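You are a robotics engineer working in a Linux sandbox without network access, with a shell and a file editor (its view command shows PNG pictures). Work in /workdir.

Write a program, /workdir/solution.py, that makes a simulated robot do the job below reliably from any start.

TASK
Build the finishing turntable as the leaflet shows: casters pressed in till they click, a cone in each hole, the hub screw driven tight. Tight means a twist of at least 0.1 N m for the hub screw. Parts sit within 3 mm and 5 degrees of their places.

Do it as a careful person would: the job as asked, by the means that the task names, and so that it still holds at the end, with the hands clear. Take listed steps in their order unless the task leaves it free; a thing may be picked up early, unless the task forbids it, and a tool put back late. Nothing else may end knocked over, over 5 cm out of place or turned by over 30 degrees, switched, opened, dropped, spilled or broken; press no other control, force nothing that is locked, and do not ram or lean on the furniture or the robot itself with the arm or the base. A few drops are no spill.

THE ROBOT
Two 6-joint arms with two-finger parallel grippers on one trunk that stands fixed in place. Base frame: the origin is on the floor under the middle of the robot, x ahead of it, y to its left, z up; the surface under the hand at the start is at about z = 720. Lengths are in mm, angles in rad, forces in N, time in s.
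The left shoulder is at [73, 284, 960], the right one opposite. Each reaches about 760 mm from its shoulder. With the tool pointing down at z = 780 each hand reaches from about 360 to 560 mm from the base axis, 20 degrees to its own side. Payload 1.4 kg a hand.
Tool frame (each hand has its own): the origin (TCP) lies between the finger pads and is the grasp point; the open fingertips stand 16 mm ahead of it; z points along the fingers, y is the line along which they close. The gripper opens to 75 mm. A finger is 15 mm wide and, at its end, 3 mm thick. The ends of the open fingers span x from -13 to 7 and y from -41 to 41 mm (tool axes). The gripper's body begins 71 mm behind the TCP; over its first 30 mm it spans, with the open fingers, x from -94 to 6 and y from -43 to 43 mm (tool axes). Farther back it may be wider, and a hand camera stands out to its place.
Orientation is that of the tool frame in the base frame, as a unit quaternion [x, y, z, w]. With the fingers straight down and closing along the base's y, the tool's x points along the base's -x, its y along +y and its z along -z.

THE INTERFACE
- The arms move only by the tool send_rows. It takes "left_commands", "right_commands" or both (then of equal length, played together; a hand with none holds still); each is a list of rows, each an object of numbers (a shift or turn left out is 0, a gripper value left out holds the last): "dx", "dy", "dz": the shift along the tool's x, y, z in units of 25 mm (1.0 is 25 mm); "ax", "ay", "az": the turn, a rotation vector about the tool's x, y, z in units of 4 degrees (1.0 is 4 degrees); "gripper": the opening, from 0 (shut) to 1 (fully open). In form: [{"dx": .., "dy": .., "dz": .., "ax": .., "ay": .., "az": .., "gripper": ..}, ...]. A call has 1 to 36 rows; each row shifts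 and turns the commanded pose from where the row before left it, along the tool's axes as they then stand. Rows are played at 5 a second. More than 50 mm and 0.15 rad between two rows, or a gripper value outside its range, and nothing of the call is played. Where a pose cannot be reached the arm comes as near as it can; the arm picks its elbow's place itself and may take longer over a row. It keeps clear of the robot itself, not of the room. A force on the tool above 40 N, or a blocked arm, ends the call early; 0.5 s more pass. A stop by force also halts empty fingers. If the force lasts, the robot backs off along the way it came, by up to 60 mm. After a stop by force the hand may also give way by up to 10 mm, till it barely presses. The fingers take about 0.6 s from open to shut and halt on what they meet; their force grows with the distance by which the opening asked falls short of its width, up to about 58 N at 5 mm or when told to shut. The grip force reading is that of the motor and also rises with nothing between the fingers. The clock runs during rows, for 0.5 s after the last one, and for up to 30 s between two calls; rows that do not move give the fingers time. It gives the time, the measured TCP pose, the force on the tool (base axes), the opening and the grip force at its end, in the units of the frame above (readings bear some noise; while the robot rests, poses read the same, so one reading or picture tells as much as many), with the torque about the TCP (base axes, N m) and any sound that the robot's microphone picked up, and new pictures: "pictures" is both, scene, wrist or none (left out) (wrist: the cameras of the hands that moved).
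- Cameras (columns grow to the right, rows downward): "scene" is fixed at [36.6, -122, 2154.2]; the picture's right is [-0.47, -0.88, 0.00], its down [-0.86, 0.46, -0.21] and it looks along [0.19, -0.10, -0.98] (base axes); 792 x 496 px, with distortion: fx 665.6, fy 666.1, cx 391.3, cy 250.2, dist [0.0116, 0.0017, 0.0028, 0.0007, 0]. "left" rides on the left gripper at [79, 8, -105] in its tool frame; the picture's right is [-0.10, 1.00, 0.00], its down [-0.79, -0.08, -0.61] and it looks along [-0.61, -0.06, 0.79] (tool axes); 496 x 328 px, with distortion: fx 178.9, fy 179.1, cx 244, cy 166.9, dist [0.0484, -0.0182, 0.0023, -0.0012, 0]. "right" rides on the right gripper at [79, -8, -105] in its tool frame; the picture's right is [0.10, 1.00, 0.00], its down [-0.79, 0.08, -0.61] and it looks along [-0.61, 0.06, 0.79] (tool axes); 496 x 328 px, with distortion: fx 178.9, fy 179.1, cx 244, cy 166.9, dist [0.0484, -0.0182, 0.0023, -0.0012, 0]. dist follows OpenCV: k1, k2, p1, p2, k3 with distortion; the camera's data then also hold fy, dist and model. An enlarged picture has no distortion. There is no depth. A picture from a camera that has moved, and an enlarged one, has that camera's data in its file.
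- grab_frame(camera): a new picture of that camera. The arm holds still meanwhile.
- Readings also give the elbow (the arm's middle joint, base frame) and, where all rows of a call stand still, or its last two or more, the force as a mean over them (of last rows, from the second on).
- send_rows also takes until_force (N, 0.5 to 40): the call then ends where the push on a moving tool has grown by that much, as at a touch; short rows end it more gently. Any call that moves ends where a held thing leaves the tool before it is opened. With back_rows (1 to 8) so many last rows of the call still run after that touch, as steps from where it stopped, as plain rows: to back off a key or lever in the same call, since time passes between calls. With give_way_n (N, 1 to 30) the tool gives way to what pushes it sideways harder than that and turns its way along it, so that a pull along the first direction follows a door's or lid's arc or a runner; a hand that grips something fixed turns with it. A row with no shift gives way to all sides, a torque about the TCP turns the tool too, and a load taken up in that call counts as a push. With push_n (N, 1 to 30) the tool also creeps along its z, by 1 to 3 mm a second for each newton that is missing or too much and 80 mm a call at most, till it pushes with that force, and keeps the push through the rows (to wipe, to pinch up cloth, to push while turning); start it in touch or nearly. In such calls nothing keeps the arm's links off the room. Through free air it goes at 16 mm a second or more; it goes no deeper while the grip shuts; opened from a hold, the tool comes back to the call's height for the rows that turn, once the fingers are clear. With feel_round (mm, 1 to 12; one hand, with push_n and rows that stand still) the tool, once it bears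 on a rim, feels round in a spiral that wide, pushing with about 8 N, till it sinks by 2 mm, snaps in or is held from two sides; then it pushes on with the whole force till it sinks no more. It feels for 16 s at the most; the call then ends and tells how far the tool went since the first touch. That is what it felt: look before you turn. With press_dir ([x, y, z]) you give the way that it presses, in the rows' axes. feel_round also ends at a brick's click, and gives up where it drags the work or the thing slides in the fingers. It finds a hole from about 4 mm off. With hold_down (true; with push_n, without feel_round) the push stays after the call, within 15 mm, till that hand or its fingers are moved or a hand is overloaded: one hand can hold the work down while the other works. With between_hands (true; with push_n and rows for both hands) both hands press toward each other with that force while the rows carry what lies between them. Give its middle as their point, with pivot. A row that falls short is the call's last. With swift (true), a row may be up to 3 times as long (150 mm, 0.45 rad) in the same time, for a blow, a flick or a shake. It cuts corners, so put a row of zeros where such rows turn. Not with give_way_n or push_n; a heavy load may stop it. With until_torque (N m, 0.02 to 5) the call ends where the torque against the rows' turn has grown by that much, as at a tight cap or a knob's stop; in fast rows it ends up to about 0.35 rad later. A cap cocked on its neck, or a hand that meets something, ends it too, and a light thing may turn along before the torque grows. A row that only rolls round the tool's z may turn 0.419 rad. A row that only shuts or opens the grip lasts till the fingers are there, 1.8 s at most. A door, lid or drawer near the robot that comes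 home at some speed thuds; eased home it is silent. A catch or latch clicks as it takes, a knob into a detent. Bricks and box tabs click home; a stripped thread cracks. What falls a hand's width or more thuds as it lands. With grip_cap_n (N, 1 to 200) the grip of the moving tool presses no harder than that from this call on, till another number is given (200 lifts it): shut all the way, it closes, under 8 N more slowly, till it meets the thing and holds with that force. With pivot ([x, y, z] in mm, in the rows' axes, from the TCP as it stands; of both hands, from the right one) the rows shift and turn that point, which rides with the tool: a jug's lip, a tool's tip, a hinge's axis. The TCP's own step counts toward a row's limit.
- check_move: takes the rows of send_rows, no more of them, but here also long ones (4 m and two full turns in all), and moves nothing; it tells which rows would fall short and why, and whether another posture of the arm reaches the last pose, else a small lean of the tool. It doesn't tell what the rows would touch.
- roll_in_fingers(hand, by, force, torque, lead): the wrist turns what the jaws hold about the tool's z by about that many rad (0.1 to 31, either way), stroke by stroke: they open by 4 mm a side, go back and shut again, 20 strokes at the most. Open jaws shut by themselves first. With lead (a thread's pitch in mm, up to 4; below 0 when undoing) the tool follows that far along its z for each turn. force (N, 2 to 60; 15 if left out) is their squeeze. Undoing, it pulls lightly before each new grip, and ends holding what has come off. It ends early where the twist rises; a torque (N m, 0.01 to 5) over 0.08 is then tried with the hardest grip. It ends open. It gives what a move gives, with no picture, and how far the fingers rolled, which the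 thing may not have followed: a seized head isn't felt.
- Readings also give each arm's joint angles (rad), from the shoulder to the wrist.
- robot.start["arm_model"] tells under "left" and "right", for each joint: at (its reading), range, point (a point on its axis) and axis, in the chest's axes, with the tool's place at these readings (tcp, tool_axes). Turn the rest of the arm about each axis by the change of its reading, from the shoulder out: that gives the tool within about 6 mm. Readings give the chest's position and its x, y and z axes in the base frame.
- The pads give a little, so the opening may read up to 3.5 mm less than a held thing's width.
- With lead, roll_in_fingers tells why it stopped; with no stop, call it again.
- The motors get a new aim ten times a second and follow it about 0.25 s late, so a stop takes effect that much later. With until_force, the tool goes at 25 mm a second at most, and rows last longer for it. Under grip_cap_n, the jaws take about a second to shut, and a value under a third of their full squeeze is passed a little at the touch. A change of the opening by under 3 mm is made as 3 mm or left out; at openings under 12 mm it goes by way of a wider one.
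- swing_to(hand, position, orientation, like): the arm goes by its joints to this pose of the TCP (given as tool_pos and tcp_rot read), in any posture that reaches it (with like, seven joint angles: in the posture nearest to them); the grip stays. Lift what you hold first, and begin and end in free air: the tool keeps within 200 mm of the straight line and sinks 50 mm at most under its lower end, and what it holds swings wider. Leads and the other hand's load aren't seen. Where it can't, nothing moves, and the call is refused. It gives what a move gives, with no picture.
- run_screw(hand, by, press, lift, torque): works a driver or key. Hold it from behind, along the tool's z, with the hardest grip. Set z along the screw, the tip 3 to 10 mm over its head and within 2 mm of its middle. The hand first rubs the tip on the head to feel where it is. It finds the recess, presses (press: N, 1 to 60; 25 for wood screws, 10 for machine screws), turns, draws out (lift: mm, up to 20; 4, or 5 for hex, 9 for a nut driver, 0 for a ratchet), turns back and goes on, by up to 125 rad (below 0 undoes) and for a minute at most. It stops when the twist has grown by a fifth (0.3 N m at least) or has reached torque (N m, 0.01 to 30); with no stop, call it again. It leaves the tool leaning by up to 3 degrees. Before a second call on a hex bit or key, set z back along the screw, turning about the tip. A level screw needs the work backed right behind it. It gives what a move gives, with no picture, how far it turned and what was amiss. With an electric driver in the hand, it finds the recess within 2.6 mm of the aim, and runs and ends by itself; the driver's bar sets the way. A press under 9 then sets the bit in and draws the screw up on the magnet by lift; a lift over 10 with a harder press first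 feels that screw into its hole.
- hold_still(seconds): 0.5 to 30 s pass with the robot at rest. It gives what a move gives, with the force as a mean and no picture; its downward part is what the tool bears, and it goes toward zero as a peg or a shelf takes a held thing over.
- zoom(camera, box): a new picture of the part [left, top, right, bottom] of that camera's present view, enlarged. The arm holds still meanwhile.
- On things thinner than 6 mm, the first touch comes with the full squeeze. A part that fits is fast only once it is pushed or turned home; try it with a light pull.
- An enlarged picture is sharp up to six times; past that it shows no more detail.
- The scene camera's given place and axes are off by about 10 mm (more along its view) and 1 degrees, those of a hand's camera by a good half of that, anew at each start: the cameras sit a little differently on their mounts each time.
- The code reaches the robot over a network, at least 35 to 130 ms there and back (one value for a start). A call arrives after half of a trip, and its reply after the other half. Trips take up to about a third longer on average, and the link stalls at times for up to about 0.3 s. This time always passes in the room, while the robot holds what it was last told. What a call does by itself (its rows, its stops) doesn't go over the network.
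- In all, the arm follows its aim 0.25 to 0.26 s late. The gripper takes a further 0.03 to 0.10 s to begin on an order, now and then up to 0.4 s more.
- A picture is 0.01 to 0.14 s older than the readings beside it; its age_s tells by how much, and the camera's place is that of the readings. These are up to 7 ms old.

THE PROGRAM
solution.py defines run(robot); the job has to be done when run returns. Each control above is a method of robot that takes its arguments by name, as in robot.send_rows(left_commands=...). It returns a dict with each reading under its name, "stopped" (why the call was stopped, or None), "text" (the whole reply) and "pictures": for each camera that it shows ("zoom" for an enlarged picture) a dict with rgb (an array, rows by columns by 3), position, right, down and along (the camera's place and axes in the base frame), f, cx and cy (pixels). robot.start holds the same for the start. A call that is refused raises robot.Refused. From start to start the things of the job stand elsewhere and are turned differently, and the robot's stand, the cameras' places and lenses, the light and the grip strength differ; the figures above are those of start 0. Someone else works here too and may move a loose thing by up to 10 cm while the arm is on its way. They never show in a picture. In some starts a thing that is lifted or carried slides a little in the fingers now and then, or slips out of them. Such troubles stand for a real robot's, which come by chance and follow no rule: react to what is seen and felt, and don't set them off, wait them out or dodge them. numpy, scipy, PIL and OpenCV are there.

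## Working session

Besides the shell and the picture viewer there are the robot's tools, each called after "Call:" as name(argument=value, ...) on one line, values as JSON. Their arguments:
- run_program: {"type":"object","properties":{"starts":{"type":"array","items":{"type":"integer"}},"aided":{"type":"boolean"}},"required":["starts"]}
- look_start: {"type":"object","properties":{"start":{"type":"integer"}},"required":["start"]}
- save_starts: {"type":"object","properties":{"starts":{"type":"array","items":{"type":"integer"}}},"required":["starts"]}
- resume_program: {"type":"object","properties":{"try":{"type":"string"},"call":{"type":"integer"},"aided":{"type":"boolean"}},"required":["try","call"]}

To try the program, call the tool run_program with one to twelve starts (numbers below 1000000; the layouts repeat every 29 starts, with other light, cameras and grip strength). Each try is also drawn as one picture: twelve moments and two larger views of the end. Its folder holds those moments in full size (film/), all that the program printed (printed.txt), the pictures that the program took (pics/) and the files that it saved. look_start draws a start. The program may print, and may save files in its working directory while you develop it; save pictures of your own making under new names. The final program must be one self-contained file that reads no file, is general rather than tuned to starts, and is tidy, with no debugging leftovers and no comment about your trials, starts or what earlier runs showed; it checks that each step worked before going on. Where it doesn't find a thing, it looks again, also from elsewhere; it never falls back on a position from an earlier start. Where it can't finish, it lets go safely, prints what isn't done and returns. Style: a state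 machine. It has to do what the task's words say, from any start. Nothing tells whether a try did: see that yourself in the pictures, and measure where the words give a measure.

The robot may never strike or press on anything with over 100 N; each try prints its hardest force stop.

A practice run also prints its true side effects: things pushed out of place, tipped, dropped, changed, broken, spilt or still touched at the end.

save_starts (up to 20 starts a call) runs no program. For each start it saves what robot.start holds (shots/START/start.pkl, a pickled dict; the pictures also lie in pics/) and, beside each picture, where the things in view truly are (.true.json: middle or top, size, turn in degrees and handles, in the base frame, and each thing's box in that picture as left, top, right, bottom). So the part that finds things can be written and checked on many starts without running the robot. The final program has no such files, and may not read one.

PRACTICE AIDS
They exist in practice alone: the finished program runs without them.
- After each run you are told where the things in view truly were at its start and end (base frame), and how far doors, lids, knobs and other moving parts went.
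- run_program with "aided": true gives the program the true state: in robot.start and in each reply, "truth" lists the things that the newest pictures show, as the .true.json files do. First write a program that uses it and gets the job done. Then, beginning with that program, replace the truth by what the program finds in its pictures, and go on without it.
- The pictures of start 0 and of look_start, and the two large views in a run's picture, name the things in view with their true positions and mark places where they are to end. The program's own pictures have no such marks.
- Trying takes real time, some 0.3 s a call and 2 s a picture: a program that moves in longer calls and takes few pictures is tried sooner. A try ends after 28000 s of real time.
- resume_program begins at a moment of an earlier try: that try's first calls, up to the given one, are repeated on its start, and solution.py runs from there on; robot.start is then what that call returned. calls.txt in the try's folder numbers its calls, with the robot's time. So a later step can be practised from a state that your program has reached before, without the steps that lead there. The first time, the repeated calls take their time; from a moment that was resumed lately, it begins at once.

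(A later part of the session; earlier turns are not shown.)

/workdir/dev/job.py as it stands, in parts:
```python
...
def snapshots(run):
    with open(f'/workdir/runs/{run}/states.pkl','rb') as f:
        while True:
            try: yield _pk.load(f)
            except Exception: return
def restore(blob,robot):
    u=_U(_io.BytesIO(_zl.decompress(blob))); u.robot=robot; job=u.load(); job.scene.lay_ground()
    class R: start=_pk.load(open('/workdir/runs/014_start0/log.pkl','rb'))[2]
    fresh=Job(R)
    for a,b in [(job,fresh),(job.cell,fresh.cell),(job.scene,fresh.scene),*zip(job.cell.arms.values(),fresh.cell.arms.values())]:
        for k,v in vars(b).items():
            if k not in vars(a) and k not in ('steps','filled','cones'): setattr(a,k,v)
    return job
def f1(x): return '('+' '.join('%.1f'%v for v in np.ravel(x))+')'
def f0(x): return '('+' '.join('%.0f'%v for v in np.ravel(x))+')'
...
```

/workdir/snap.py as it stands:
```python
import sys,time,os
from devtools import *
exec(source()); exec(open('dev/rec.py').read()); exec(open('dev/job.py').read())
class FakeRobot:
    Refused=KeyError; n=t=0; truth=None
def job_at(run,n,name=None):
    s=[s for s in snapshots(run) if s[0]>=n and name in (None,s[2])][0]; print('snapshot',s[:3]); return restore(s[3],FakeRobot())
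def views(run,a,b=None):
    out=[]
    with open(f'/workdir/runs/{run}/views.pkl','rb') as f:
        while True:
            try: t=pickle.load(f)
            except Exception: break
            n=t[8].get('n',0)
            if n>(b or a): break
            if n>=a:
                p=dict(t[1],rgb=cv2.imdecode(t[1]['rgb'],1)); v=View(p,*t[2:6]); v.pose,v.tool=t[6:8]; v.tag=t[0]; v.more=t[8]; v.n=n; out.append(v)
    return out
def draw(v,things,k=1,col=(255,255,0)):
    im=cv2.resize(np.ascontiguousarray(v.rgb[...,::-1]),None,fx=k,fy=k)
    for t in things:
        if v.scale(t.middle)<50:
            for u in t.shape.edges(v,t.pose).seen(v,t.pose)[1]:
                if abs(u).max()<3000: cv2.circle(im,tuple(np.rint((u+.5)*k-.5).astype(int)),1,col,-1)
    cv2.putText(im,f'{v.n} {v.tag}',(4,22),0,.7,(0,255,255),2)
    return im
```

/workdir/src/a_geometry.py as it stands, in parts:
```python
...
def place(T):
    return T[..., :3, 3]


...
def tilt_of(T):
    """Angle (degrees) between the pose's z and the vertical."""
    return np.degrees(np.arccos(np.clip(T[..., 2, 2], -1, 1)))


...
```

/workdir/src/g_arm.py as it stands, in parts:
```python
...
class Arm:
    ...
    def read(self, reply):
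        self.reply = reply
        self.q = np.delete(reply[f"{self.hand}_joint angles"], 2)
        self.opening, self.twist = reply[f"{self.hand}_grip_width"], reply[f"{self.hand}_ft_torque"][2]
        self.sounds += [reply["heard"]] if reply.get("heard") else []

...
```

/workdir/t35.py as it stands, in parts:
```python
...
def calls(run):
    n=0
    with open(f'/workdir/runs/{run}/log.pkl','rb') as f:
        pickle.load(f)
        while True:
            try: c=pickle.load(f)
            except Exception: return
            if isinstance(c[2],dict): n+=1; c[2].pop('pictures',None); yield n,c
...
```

```bash
cd /workdir && cat src/h_scene.py; cat dev/job.py
```

```text
# ---------------------------------------------------------------- what lies where

class Thing:
    """A shape at a pose; the agreement tells how well the pictures bore it out."""

    def __init__(self, shape, pose, agreement=1.0):
        self.shape, self.pose, self.agreement = shape, pose, agreement

    @property
    def middle(self):
        return carry(self.pose, self.shape.middle)[0]

    def hulls(self):
        return self.shape.hulls(self.pose)

    def distance(self, points):
        return self.shape.distance(carry(inverse(self.pose), points))


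class Seat(Thing):
    """A part's place on a plate. Its foot lies at a point of the plate's axes, and meets the rim of its
    hole that much higher (entry); so much of the seated part is out of sight (buried)."""

    def __init__(self, scene, shape, plate, foot, entry, buried=0.0):
        self.scene, self.shape, self.plate, self.foot, self.entry, self.buried = scene, shape, plate, foot, entry, buried

    @property
    def pose(self):
        return self.scene.fixtures[self.plate].pose @ shift(*self.foot)

    @property
    def mouth(self):
        """The part's pose as it meets the rim."""
        return self.pose @ shift(z=self.entry)

    def edges(self, view, T):
        edges = self.shape.edges(view, T)
        return edges[edges.points[:, 2] > self.buried - 0.1]

    def find(self, views):
        """The pose of the part at this seat, if views show one; both are in the seat's axes."""
        prior, reaches = spread_matrix(4, 3), (4.0, 2.5, 1.5, 1.0, 0.6)
        fit = fit_pose(self, np.eye(4), views, prior, reaches)
        if fit.support < 0.55:
            x, y, lift, heading, tilt = grid([-1.5, 0, 1.5], [-1.5, 0, 1.5], np.arange(0, 6.1, 1.5), range(0, 360, 30), range(5, 26, 5)).T
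            starts = leaning(np.c_[x, y, lift + self.buried], heading, tilt) @ shift(z=-self.buried)
            scores = sum(edge_score(self.edges(view, np.eye(4)), starts, view, 0.7) for view in views)
            askew = max((fit_pose(self, start, views, prior, reaches[2:]) for start in starts[np.argsort(-scores)[:6]]),
                        key=lambda fit: fit.support)
            fit = askew if askew.support > fit.support + 0.05 else fit
        coloured = self.shape is not CONE or max(cone_votes(view, fit.pose) for view in views) > 0.3
        return fit.pose if coloured and fit.support > 0.35 else None

    def holds(self, pose):
        """Whether a part at a pose (in this seat's axes) sits in its place."""
        if pose is None:
            return False
        return length(carry(pose, self.shape.middle) - self.shape.middle)[0] < (2.2 if self.shape is SCREW else 2.8) and tilt_of(pose) < 6


class Laden:
    """A plate with parts in its seats. All of them hide edges, and cones add their outlines."""

    def __init__(self, plate, seats):
        self.plate, self.seats = plate, seats

    def edges(self, view, T):
        hidden, parts = view.blank(), []

        def shown(edges, outside=0.0):
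            _, uv, normal = edges.seen(view, T)
            return edges[hidden[view.index(uv + outside * normal)] == 0]

        standing = [(seat.shape.hulls(T @ shift(*seat.foot))[0], seat) for seat in self.seats]
        standing += [(hull, None) for hull in self.plate.hulls(T)[1:]]
        for hull, seat in sorted(standing, key=lambda pair: length(pair[0].mean(0) - view.eye)):
            if view.scale(hull).max() < 50:
                view.paint(hidden, [hull])
                if seat and seat.shape is CONE:
                    parts.append(shown(seat.edges(view, T @ shift(*seat.foot)).shifted(seat.foot), 2.0))
        return Edges.join(parts + [shown(self.plate.all_edges)])


class Raster:
    """A square grid over the table; rows run along x and columns along y."""

    LOW, HIGH = np.array([100.0, -880.0]), np.array([900.0, 720.0])

    def __init__(self, cell):
        self.cell = cell
        self.shape = tuple(((self.HIGH - self.LOW) / cell).astype(int))

    def points(self, z):
        return grid(*[low + self.cell * np.arange(n) for low, n in zip(self.LOW, self.shape)], [z]).reshape(self.shape + (3,))

    def index(self, points):
        cells = np.clip(np.rint((points[..., :2] - self.LOW) / self.cell), 0, np.array(self.shape) - 1).astype(int)
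        return cells[..., 0], cells[..., 1]

    def fill(self, image, points, value):
        corners = np.rint((points[:, 1::-1] - self.LOW[::-1]) / self.cell * 8).astype(np.int32)
        return cv2.fillConvexPoly(image, cv2.convexHull(corners), float(value), shift=3)

    def seen_from(self, view, image, z):
        """The image, laid out level at height z, as the view's camera would see it."""
        axes = np.array([[0, self.cell, self.LOW[0]], [self.cell, 0, self.LOW[1]], [0, 0, z]]) - np.outer(view.eye, [0, 0, 1])
        lens = np.array([[view.focal, 0, view.centre[0]], [0, view.focal, view.centre[1]], [0, 0, 1]])
        return cv2.warpPerspective(image, lens @ view.pose[:3, :3].T @ axes, view.rgb.shape[1::-1], flags=cv2.INTER_NEAREST)


FINE, COARSE = Raster(1.0), Raster(4.0)


def disc(radius):
    return cv2.getStructuringElement(cv2.MORPH_ELLIPSE, (2 * int(round(radius)) + 1,) * 2)


def from_above(views, z, colour):
    """For each cell of the coarse raster at height z: how well it is seen, and the vote for a colour."""
    points = COARSE.points(z)
    seen, votes = np.zeros(COARSE.shape), np.zeros(COARSE.shape)
    for view in views:
        uv, scale = view.project(points), view.scale(points)
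        weight = view.open_at(uv) * (scale < 50) * np.minimum(scale, 1.5) * unit(view.eye - points)[..., 2] ** 4
        seen += weight
        votes += weight * sample(view.colours()[..., colour].copy(), uv)
    return seen, votes / np.maximum(seen, 1e-9)


class Scene:
    """The wooden things and the driver (fixtures), the loose parts, and the parts already fitted."""

    SHELF, SHOULDER = ((-200, -600, 826), (184, 600, 915)), (60, 300, 60, 826, 1010)

    def __init__(self):
        self.fixtures, self.loose, self.fitted, self.arms = {}, [], [], {}
        self.ground = np.full(FINE.shape, TABLE, np.float32)
        self.crowded, self.clutter = np.zeros(COARSE.shape, bool), np.full(COARSE.shape, TABLE)
        self.littered, self.wall = self.crowded, Raster.LOW[1]

    @property
    def crowding(self):
        """How deep (mm) each cell of the coarse raster lies in a crowded patch."""
        return COARSE.cell * cv2.distanceTransform(np.uint8(self.crowded), cv2.DIST_L2, 5)

    def distance(self, points, skip=()):
        """How far points are from everything but the things to skip; exact only up to 50 mm."""
        nearest = np.minimum.reduce([points[..., 2] - self.clutter[COARSE.index(points)], points[..., 1] - self.wall,
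                                     box_distance(points, *self.SHELF), pillar_distance(abs(points), *self.SHOULDER)])
        low, high = points.reshape(-1, 3).min(0), points.reshape(-1, 3).max(0)
        for thing in [*self.fixtures.values(), *self.loose, *self.fitted, *self.arms.values()]:
            middle, reach = thing.middle, thing.shape.extent + 50
            if thing not in skip and box_distance(middle, low, high) < reach:
                close = ((points - middle) ** 2).sum(-1) < reach ** 2
                nearest[close] = np.minimum(nearest[close], thing.distance(points[close]))
        return nearest

    def set_fixture(self, shape, pose):
        self.fixtures.setdefault(shape, Thing(shape, pose)).pose = pose
        self.lay_ground()

    def remove(self, thing):
        self.loose = [part for part in self.loose if part is not thing]
        self.fixtures.pop(thing.shape, None)
        self.lay_ground()

    def lay_ground(self):
        """Lay out the heights at which parts can rest."""
        self.ground[:] = TABLE
        for thing in sorted(self.fixtures.values(), key=lambda thing: thing.middle[2]):
            thing.shape.emboss(self.ground, thing.pose)

    def covered(self, things, margin):
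        """The cells of the coarse raster that lie under these things or within a margin of them."""
        mask = np.zeros(COARSE.shape, np.uint8)
        for hull in (hull for thing in things for hull in thing.hulls()):
            COARSE.fill(mask, hull, 1)
        return cv2.dilate(mask, disc(margin / COARSE.cell)) > 0

    def map_clutter(self, views):
        """Mark as crowded all that is neither table nor kit: the floor, the wall, the leaflet and other kits.
        The deeper in such a patch, the taller it may be. Mark as littered all that isn't bare table."""
        littered = (from_above(views, TABLE + 8, BARE)[1] < 0.6) & ~self.covered(self.fixtures.values(), 16)
        self.littered = cv2.morphologyEx(littered.astype(np.uint8), cv2.MORPH_OPEN, np.ones((2, 2))) > 0
        seen, brown = from_above(views, TABLE + 5, BROWN)
        foreign = (((brown < 0.35) | (seen < 0.01)) & ~self.covered(self.fixtures.values(), 12)).astype(np.uint8)
        broad = cv2.morphologyEx(foreign, cv2.MORPH_OPEN, disc(6))
        self.crowded = cv2.morphologyEx(broad, cv2.MORPH_CLOSE, disc(10)) > 0
        self.crowded &= ~self.covered(self.fixtures.values(), 12)
        near, far = COARSE.index(np.array([[290, 0], [560, 0]]))[0]
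        standing = self.crowded.astype(np.uint8)
        standing[:near] = standing[near]
        depth = COARSE.cell * cv2.distanceTransform(standing, cv2.DIST_L2, 5)
        self.clutter = TABLE + np.minimum(45 * cv2.dilate(standing, disc(1)) + 2 * depth, 300)
        self.wall = COARSE.LOW[1] + COARSE.cell * np.median(standing[near:far].argmin(1)) - 20

    def crowded_round(self, point, radius):
        """The share of a circle round a point that is crowded."""
        return self.crowded[COARSE.index(point + ring(radius, 0, 12))].mean()

    def free_spots(self, part, near, count):
        """Roomy spots on the table for a part, well spread, and the nearer to a point the better."""
        others = [thing for thing in [*self.fixtures.values(), *self.loose] if thing is not part]
        taken = self.crowded | self.covered(others, 0) | self.littered & ~self.covered([part], 12)
        room, apart = (COARSE.cell * cv2.distanceTransform((~mask).astype(np.uint8), cv2.DIST_L2, 5) for mask in (taken, self.crowded))
        points = COARSE.points(TABLE)
        spare = np.minimum(room - part.shape.extent, apart - 120)
        fit = (spare > 0) & (points[..., 0] > 270) & (points[..., 0] < 600) & (abs(points[..., 1]) < 560)
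        points, merit = points[fit], (np.minimum(spare, 60) - 0.08 * length(points - near))[fit]
        spots = []
        while len(points) and len(spots) < count:
            spots.append(points[merit.argmax(), :2])
            elsewhere = length(points[:, :2] - spots[-1]) > 90
            points, merit = points[elsewhere], merit[elsewhere]
        return np.array(spots).reshape(-1, 2)

    def ground_at(self, points):
        return self.ground[FINE.index(points)]

    def dropped(self, solid, spots):
        """Poses of a part let down onto the ground; a spot is its middle's x and y, its heading and its tilt."""
        poses = leaning(np.c_[spots[:, :2], np.zeros(len(spots))], spots[:, 2], spots[:, 3]) @ shift(z=-solid.height / 2)
        skin = carry(poses, solid.skin)
        poses[:, 2, 3] += (self.ground_at(skin) - skin[..., 2]).max(1)
        return poses

    def holes(self):
        plates = [thing for thing in self.fixtures.values() if isinstance(thing.shape, Plate)]
        spots = [carry(t.pose, np.array([(x, y, 0) for x, y, *_ in [*t.shape.holes, *t.shape.pillars]])) for t in plates]
        return np.concatenate(spots + [np.zeros((0, 3))])[:, :2]
# ---- dev wrapper for the whole job
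import zlib as _zl, io as _io, os as _os, resource as _res
NAMES={'painting cone':CONE,'ball caster':CASTER,'bronze sleeve':SLEEVE,'hub washer':WASHER,'hub screw':SCREW,'turntable platter':PLATTER,'turntable base':BASE}
SHAPES={s.name:s for s in (BASE,PLATTER,PLATTER_RIM,CASTER_TRAY,CONE_TRAY,HUB_TRAY,BLOCK,DRIVER,HEAD,*KIT)}
_G=globals()
class Stop(BaseException): pass
class _P(_pk.Pickler):
    def persistent_id(s,o):
        if o is s.job.robot: return ('robot',)
        if o is s.job.scene.ground: return ('ground',)
        if isinstance(o,(Plate,Solid,Driver)): return ('shape',o.name)
        if isinstance(o,type) and _G.get(o.__name__) is o: return ('class',o.__name__)
        if isinstance(o,np.ndarray) and o.dtype==np.uint8 and o.ndim==3: return ('zeros',o.shape)
class _U(_pk.Unpickler):
    def persistent_load(s,p):
        return {'robot':lambda:s.robot,'ground':lambda:np.zeros(FINE.shape,np.float32),'shape':lambda:SHAPES[p[1]],'class':lambda:_G[p[1]],'zeros':lambda:np.zeros(p[1],np.uint8)}[p[0]]()
def snapshot(job,state):
    b=_io.BytesIO(); p=_P(b); p.job=job; p.dump(job)
    with open('states.pkl','ab') as f: _pk.dump((job.robot.n,job.robot.t,state.name,_zl.compress(b.getvalue())),f)
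def snapshots(run):
    with open(f'/workdir/runs/{run}/states.pkl','rb') as f:
        while True:
            try: yield _pk.load(f)
            except Exception: return
def restore(blob,robot):
    u=_U(_io.BytesIO(_zl.decompress(blob))); u.robot=robot; job=u.load(); job.scene.lay_ground()
    class R: start=_pk.load(open('/workdir/runs/014_start0/log.pkl','rb'))[2]
    fresh=Job(R)
    for a,b in [(job,fresh),(job.cell,fresh.cell),(job.scene,fresh.scene),*zip(job.cell.arms.values(),fresh.cell.arms.values())]:
        for k,v in vars(b).items():
            if k not in vars(a) and k not in ('steps','filled','cones'): setattr(a,k,v)
    return job
def f1(x): return '('+' '.join('%.1f'%v for v in np.ravel(x))+')'
def f0(x): return '('+' '.join('%.0f'%v for v in np.ravel(x))+')'
def true_near(robot,shape,p):
    ts=[t for t in robot.truth or [] if NAMES.get(t['name']) is shape]
    if not ts: return ''
    t=min(ts,key=lambda t:length(np.array(t['centre'])-p)); return f"T{f0(t['centre'])}t{t['tilt']}"
def around(cls,name,after):
    f=getattr(cls,name) if not isinstance(cls,dict) else cls[name]
    def g(*a,**k):
        t0=_time.process_time(); r=f(*a,**k); after(r,_time.process_time()-t0,*a,**k); return r
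    if isinstance(cls,dict): cls[name]=g
    else: setattr(cls,name,g)
def say(*a): print('   ',*a)
def instrument(robot):
    S={'state':''}
    def kept(v,dt,a,*b,**k): keep(S['state'],v,n=robot.n,held=a.held and (a.held.shape.name,a.held.pose))
    around(Arm,'picture',kept)
    around(Hand,'peck',lambda r,dt,a,rim:say('peck depth %.1f'%r,'#%d'%robot.n))
    steer=Arm.steer
    def st2(a,target,point,tol,*b):
        n=robot.n; m0=target-place(a.pose@shift(*point)); steer(a,target,point,tol,*b); m=target-place(a.pose@shift(*point)); w=a.sinking(point)[0]
        if np.max(tol)>3: m,m0=[np.r_[(x+w*x[2])[:2],x[2]] for x in (m,m0)]
        say('steer',robot.n-n,f1(m0),'->',f1(m),'tilt %.1f'%tilt_of(a.pose@a.held.pose) if a.held else '','J3 %.2f'%a.q[2])
    Arm.steer=st2
    touch=Hand.touch_at
    def tch(a,h):
        b=a.foot; touch(a,h); m=a.foot-place(S['job'].move.seat.mouth); say('touch corr',f1(a.foot-b),'miss',f1(m[:2]))
    Hand.touch_at=tch
    around(Cell,'relate_platter',lambda r,dt,c,a,h:say('touch platter miss',f1(a.foot-place(S['job'].move.seat.mouth))))
    def filled(r,dt,seat,views):
        fit=fit_pose(seat,np.eye(4) if r is None else r,views,spread_matrix(4,3),(4.0,2.5,1.5,1.0,0.6) if r is None else (0.6,))
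        say('seat',seat.holds(r),'%.1f mm %.1f deg %.2f'%(length(carry(fit.pose,seat.shape.middle)-seat.shape.middle)[0],tilt_of(fit.pose),fit.support),f1([cone_votes(v,fit.pose) for v in views]) if seat.shape is CONE else '',f0(seat.middle),true_near(robot,seat.shape,seat.middle))
    around(Seat,'find',filled)
    around(Hand,'lower_into',lambda r,dt,a,g,s:say('lowered %.1f'%r,'#%d'%robot.n))

    def sunk(r,dt,a,h,beyond=0,rows=4):
        if beyond and a.held.shape is SCREW: say('screw foot',f1(a.foot),'#%d'%robot.n)
    around(Hand,'sink_to',sunk)
    around(Job,'start_screw',lambda r,dt,j,rim:say('started',r,'%.1f'%(rim-j.arm.foot[2]),'#%d'%robot.n))
    def insp(r,dt,a):
        p=a.held.pose; say('held %.2f'%r,f1(a.pinched(p)),'lean %.1f %.1f'%(np.degrees(np.arctan2(p[0,2],-p[2,2])),np.degrees(np.arcsin(p[1,2]))),'h %.1f'%((a.pinched(p)-place(p))@p[:3,2]),'w',a.opening)
    around(Hand,'inspect',insp)
    around(Cell,'fit_plate',lambda r,dt,c,plate,view,*b:say('plate',plate.name,'%.2f'%r.support,'sight %.2f'%r.in_sight,f1(step_between(c.scene.fixtures[plate].pose,r.pose)[2:]*[57.3,1,1,1]),'#%d'%robot.n))
    around(_G,'find_parts',lambda r,dt,sc,*b:say('found %.0fs'%dt,'; '.join(f'{p.shape.name}{f0(p.middle)}t{tilt_of(p.pose):.0f} a{p.agreement:.2f} {true_near(robot,p.shape,p.middle) if len(r)<5 else ""}' for p in r)))
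    around(_G,'relocate',lambda r,dt,sc,part,*b:say('reloc',None if r is None else f1(place(r)-place(part.pose))))
    def pm(m,dt,c,part,*b):
        say('plan %.0fs'%dt,m and f"{m.arm.hand} cost {m.cost:.1f} {'seat' if m.seat else 'TABLE'}{f0(place(m.setting@m.grasp))} t{tilt_of(m.setting@m.grasp):.0f} slant {180-tilt_of(m.taking):.0f}/{180-tilt_of(m.setting):.0f} open {m.opening}")
    around(_G,'plan_move',pm)
    around(Cell,'relate_bit',lambda r,dt,c,a,m:say('bit on block, miss',f1(a.foot-place(m)),'#%d'%robot.n))
    around(_G,'pin',lambda r,dt,*b:say('pin %.2f'%r))
    around(_G,'find_bit',lambda r,dt,v,g,s:say('bit %.2f'%r[1],'vs guess',f1(place(r[0])-place(g)),'miss',f1(place(r[0])-place(S['job'].screw_top)),'tilt %.1f'%tilt_of(r[0])))
    around(Hand,'grip',lambda r,dt,a,p:say('grip',a.opening))
    around(Calibration,'find_fingers',lambda r,dt,c,h,v:say('fingers',h,r))
    read=Arm.read
    def rd(a,reply):
        if reply.get('heard') and reply is not getattr(a,'reply',None): say('HEARD',reply['heard'],'#%d'%robot.n)
        read(a,reply)
    Arm.read=rd
    step=Job.step
    def st(job,state):
        S['state']=state.name; S['job']=job
        if job.cell.survey is None: snapshot(job,state)
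        print(f'#{robot.n} {robot.t:.0f}s cpu{_time.process_time():.0f} {state.name}',job.free[0].shape.name if job.free else '',len(job.free))
        age=(_time.time()-T0)/60
        alive=[d for d in _os.listdir('..') if d[:3]==_os.path.basename(_os.getcwd())[:3] and _os.path.exists(f'../{d}/out.txt') and not _os.path.exists(f'../{d}/done')]
        if STOP(job,state) or age>CAP or (age>SOFT and len(alive)<=FEW) or job.troubles>TROUBLES and not job.quitting:
            print('STOPPED age %.0f'%age); raise Stop()
        return step(job,state)
    Job.step=st
    for name in [s.name.lower() for s in State if s is not State.DONE]:
        def wrap(f):
            def g(job):
                try: return f(job)
                except Exception as e:
                    if not isinstance(e,Trouble): _tb.print_exc(file=_sys.stdout)
                    raise
            return g
        setattr(Job,name,wrap(getattr(Job,name)))
    return S
def verdict(robot):
    robot.grab_frame(camera='scene'); T=robot.truth or []
    get=lambda n:[t for t in T if t['name']==n]
    for n in NAMES:
        print('END',n,' '.join(f"{f0(t['centre'])}t{t['tilt']}" for t in get(n)))
    print('END',[(t['name'][-5:],t['centre'],t.get('tilt',t.get('now'))) for t in T if 'screwdriver' in t['name']])
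STOP,CAP,SOFT,FEW,TROUBLES=(lambda job,state:False),85,62,2,12
T0=_time.time()
def go(robot):
    S=instrument(robot)
    try:
        if robot.start['time_s']>0:
            run=open('/workdir/resume.txt').read().split()[0]; t=robot.start['time_s']
            n,t0,name,blob=min(snapshots(run),key=lambda s:abs(s[1]-t)+1e-9*s[0]); print('resumed',n,t0,t,name)
            job=restore(blob,robot); robot.n,robot.t=n,t
            job.run(State[name])
        else: Job(robot).run()
    except Stop: pass
    finally:
        print('END t %.0f calls %d cpu %.0f mem %d'%(robot.t,robot.n,_time.process_time(),_res.getrusage(0).ru_maxrss/1024))
        print('END wall %.0f min'%((_time.time()-T0)/60)); open('done','w')
        if robot.truth: verdict(robot)
```

```bash
cd /workdir && cat > t85.py <<'EOF'
exec(open('snap.py').read())
import glob
from t35 import calls
for d in sorted(glob.glob('runs/03[135]_*')):
    run=d[5:]
    A=list(snapshots(run)); S=[s for s in A if s[2]=='RETURN_DRIVER']
    if not S: continue
    job=restore(S[0][3],FakeRobot()); a=job.arm; g=job.driver_grasp; w=a.held.pose
    if g is None: continue
    C={n:c for n,c in calls(run) if n>=S[0][0] and 'left_grip_width' in c[2]}
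    def tool(n):
        n=max(k for k in C if k<=n)
        q=np.delete(C[n][2][a.hand+'_joint angles'],2); return a.tool(q)
    home=place(job.driver_home)
    op=[n for n,c in C.items() if c[2][a.hand+'_grip_width']>55]
    if not op: continue
    T=tool(op[0]-3); T2=tool(op[0]-1)
    print(run,a.hand,f0(home),'grasp',f1(place(T@g)-home),'watched',f1(place(T@w)-home),'tilt g %.1f w %.1f'%(tilt_of(T@g),tilt_of(T@w)),'| end g',f1(place(T2@g)-home),'w',f1(place(T2@w)-home))
EOF
python t85.py 2>&1 | tail -30
```

```text
031_start12 right (594 -308 728) grasp (-8.1 -2.0 53.3) watched (1.3 -2.4 56.1) tilt g 0.3 w 0.4 | end g (-6.0 -1.7 4.3) w (3.3 -2.2 7.4)
031_start15 right (596 -101 729) grasp (-6.7 -2.0 52.7) watched (2.2 -3.2 54.4) tilt g 0.6 w 1.3 | end g (-6.0 -1.9 6.4) w (2.7 -3.1 8.3)
031_start17 right (601 -508 726) grasp (-4.0 1.0 50.3) watched (-0.8 2.9 52.2) tilt g 0.8 w 1.7 | end g (-2.8 0.8 5.0) w (0.4 2.8 7.0)
031_start22 right (598 -113 727) grasp (-3.2 -4.8 54.7) watched (-1.1 -0.7 54.7) tilt g 0.3 w 0.3 | end g (-3.0 0.5 -0.4) w (-0.9 4.6 -0.2)
031_start3 right (600 -111 728) grasp (-4.6 -4.7 53.8) watched (1.3 -5.7 54.9) tilt g 0.3 w 0.6 | end g (-4.4 -1.3 -2.6) w (1.4 -2.3 -1.4)
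033_start1 right (645 -251 729) grasp (-8.2 0.9 49.3) watched (0.1 1.2 49.8) tilt g 0.7 w 1.4 | end g (-3.4 0.2 5.3) w (4.9 0.5 6.1)
033_start14 right (589 -150 728) grasp (-5.8 -3.6 52.4) watched (-0.6 -2.1 53.0) tilt g 0.3 w 0.3 | end g (-5.6 -0.2 7.5) w (-0.4 1.3 8.2)
033_start16 right (600 -106 728) grasp (-4.3 -0.1 51.0) watched (-3.3 -2.5 50.2) tilt g 0.4 w 1.2 | end g (-2.6 -0.4 -1.2) w (-1.7 -2.7 -2.0)
033_start23 right (593 -302 726) grasp (-7.9 -1.5 52.9) watched (-2.0 -3.2 55.9) tilt g 1.3 w 1.0 | end g (-5.6 0.3 9.9) w (0.2 -1.4 13.2)
033_start24 right (593 -198 726) grasp (-7.2 2.6 55.6) watched (-2.4 5.0 57.4) tilt g 0.6 w 0.5 | end g (-3.4 2.1 7.0) w (1.3 4.4 9.0)
033_start27 right (598 -204 727) grasp (-3.8 0.3 51.2) watched (1.2 -1.0 52.7) tilt g 1.2 w 1.4 | end g (-0.8 -1.0 1.4) w (4.1 -2.3 3.0)
033_start28 right (593 -254 728) grasp (-10.6 -3.4 52.8) watched (-4.3 -5.1 55.5) tilt g 0.6 w 0.3 | end g (1.1 0.4 6.1) w (7.3 -1.3 9.2)
033_start4 right (647 -307 727) grasp (-6.0 -2.5 52.0) watched (-3.1 -3.1 52.9) tilt g 0.8 w 0.6 | end g (-3.0 1.5 6.9) w (-0.1 0.9 7.9)
035_start35 right (597 -305 728) grasp (-4.9 2.1 51.2) watched (-1.3 2.0 52.6) tilt g 1.2 w 1.5 | end g (0.2 -1.8 2.9) w (3.8 -1.9 4.4)
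035_start39 right (642 -258 726) grasp (-4.1 3.5 50.2) watched (-2.1 4.2 49.8) tilt g 0.8 w 1.1 | end g (-3.2 0.9 1.0) w (-1.1 1.6 0.7)
035_start40 right (592 -103 726) grasp (-3.9 -0.2 54.1) watched (0.5 2.3 57.1) tilt g 0.6 w 0.5 | end g (-3.1 -0.1 1.4) w (1.2 2.3 4.5)
035_start42 right (615 -102 728) grasp (-5.5 -3.1 53.5) watched (-1.5 -2.2 53.8) tilt g 0.5 w 0.5 | end g (-3.6 -1.7 4.9) w (0.4 -0.8 5.3)
035_start50 right (646 -253 726) grasp (-4.2 1.9 53.4) watched (-1.7 3.7 54.8) tilt g 0.7 w 0.9 | end g (-3.9 0.7 0.5) w (-1.4 2.4 1.9)
035_start51 right (596 -112 728) grasp (-7.1 -1.6 52.4) watched (1.3 -2.8 56.4) tilt g 0.3 w 0.9 | end g (-5.6 -0.9 3.5) w (2.8 -2.2 7.7)
035_start54 right (600 -403 726) grasp (-7.8 3.7 53.4) watched (0.8 4.2 55.8) tilt g 0.6 w 1.3 | end g (-1.6 0.8 3.3) w (6.8 1.3 6.1)
```

```bash
cd /workdir && grep -n "class Driver" -A48 src/d_shapes.py; grep -n "^BASE\|^PLATTER\|^CASTER\|^CONE\|^HUB\|^BLOCK\|^SLEEVE\|^WASHER\|^SCREW\|^HEAD\|^KIT\|^DRIVER" -A1 src/d_shapes.py | cut -c1-220
```

```text
183:class Driver:
184-    """The electric driver; its origin is the tip of its bit, and its grip pads face along y."""
185-
186-    name = "driver"
187-    BODY = np.array([[-20.0, -19.7, 114.0], [20.0, 19.7, 244.0]])
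188-    BAR = np.array([[-28.0, -4.0, 98.0], [20.0, 4.0, 106.0]])
189-    SHAFT_RADIUS, COLLAR, REST = 3.4, (14.0, 87.0), TABLE + 6
190-    APPROACH, DRAW = 75.0, 78.0
191-    extent, middle = 245.0, np.array([[0, 0, 120.0]])
192-    spheres = np.r_[grid([0], [0], np.arange(3.4, 87, 8), [SHAFT_RADIUS]), grid([0], [0], [110, 140, 170, 200, 225], [29])]
193-
194-    def edges(self, view, T):
195-        eye = carry(inverse(T), view.eye[None])[0]
196-        body = Edges.box(*self.BODY, eye, outline_only=True)
197-        body.points[:, :2] *= 1 - 0.05 * abs(np.sin(2 * np.arctan2(eye[1], eye[0])))
198-        bar = Edges.box(self.BAR[0], self.BAR[1] * [-0.8, 1, 1], eye, outline_only=True)
199-        return Edges.join([body[body.points[:, 2] < 235], bar[bar.points[:, 0] < -16.1]])
200-
201-    def emboss(self, ground, T):
202-        FINE.fill(ground, carry(T, ring(self.COLLAR[0], 0, 12)), T[2, 3] + self.BODY[1, 2])
203-
204-    def hulls(self, T):
205-        collar = np.r_[ring(self.COLLAR[0], self.COLLAR[1], 12), ring(self.COLLAR[0], self.BODY[0, 2], 12)]
206-        shaft = np.r_[ring(self.SHAFT_RADIUS, 0, 8), ring(self.SHAFT_RADIUS, self.COLLAR[1], 8)]
207-        return [carry(T, points) for points in (grid(*self.BODY.T), grid(*self.BAR.T), collar, shaft)]
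208-
209-    def distance(self, points):
210-        return np.minimum.reduce([box_distance(points, *self.BODY), box_distance(points, *self.BAR),
211-                                  pillar_distance(points, 0, 0, self.COLLAR[0], 0, self.BODY[0, 2])])
212-
213-
214-class Fingers:
215-    """The gripper in its tool frame. Each section of a finger is z, least x, greatest x, thickness."""
216-
217-    TIP = 16.0
218-    SECTIONS = np.array([[16, -7.5, 5.5, 3], [-11, -26, 6.5, 7], [-35, -47, 7.5, 17], [-52, -94, 8, 23], [-71, -94, 9, 27]])
219-    BODY = np.array([[x, y, z] for x in (-97, 8) for y in (-66, 66) for z in (-71, -100)], float)
220-    INNER_EDGE = ((3.5, 16.0), (-5.8, 16.0), (-19.0, -1.5), (-29.0, -13.0))
221-    OUTER_EDGE = ((2.3, 14.0), (6.3, -10.0), (13.4, -28.0))
222-
223-    def edges(self, view, T):
224-        parts = []
225-        for side in (-1, 1):
226-            face = side * view.opening / 2
227-            ridge = [(6.5, face + side * thickness, z) for thickness, z in self.OUTER_EDGE]
228-            parts += [Edges.line(a, b, (0, side, 0), 10) for a, b in zip(ridge, ridge[1:])]
229-            parts.append(Edges.line((5, face + 0.4 * side, self.TIP), (5, face + 1.8 * side, self.TIP), (1, 0, 1), 4))
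230-            if view.opening / 2 > side * carry(inverse(T), view.eye[None])[0, 1] + 6:
231-                inner = [(x, face, z) for x, z in self.INNER_EDGE]
268:BASE = Plate("base", (86, 86), 21, ring(64, 0, 6)[:, :2], 8.0, [(0, 0, 6, 67)])
269:PLATTER = Plate("platter", (92,), 12, ring(70, 0, 6)[:, :2], 4.0, [(0, 0, 22, 28)])
270:PLATTER_RIM = Plate("platter's rim", PLATTER.half, PLATTER.thickness, (), 0)
271:CASTER_TRAY = Plate("caster tray", (48, 78), 18, grid([-27, 27], [-54, 0, 54]), 8.7, [(0, y, 4.5, 19) for y in (-71, 71)])
272:CONE_TRAY = Plate("cone tray", (53, 88), 18, grid([-30, 30], [-60, 0, 60]), 4.7, [(0, y, 4.5, 19) for y in (-81, 81)])
273:HUB_TRAY = Plate("hub tray", (28, 85), 18, [(0, -60)], 3.5, [(0, 56, 5.5, 30), (0, -78, 4.5, 19), (0, 78, 4.5, 19)])
274:BLOCK = Block("driver block", (35, 52.5), 70, [(0, 0)], 4.5)
275-
276:CONE = Solid("cone", [(0, 0), (2.9, 0), (3.9, 1), (3.9, 8), (14, 8), (14, 17.8), (1, 45.6), (0, 46)], YELLOW, (0, 38, 115))
277:CASTER = Solid("caster", [(0, 0), (6.7, 0), (7.9, 1.2), (7.9, 10), (11, 10), (11, 19), (10, 20), (6.2, 20), (4.5, 22.4),
278-                          (2, 23.7), (0, 24)], STEEL, (0, 72), (90, 155, 180), metal=True)
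279:SLEEVE = Solid("sleeve", [(7.2, 0), (9, 0), (10, 1), (10, 45), (9, 46), (7.2, 46), (6.2, 45), (6.2, 1)],
280-               YELLOW, (0, 90), metal=True, bore=6.2)
281:WASHER = Solid("washer", [(3.3, 3.6), (10.2, 3.6), (10.2, 0.8), (11, 0), (17, 0), (17, 8), (16, 9), (4.1, 9), (3.3, 8.2)],
282-               BLACK, (0, 90, 180), metal=True, bore=3.3)
283:SCREW = Solid("screw", [(0, 0), (2.9, 0), (2.9, 16), (5.4, 16), (5.4, 18.5), (4, 20), (0, 20)], STEEL, (81, 180), metal=True)
284:HEAD = Solid("screw head", [(0, 13), (2.9, 13), *SCREW.profile[2:]], STEEL, ())
285-BIT = Solid("bit", [(0, 0), (0.8, 0), (2.8, 8.5), (2.8, 24.5), (3.4, 25), (3.4, 86), (8.5, 86), (14.3, 94), (14.3, 113), (0, 113)], STEEL, ())
--
302:KIT = {CASTER: 6, SLEEVE: 1, CONE: 6, WASHER: 1, SCREW: 1}
```

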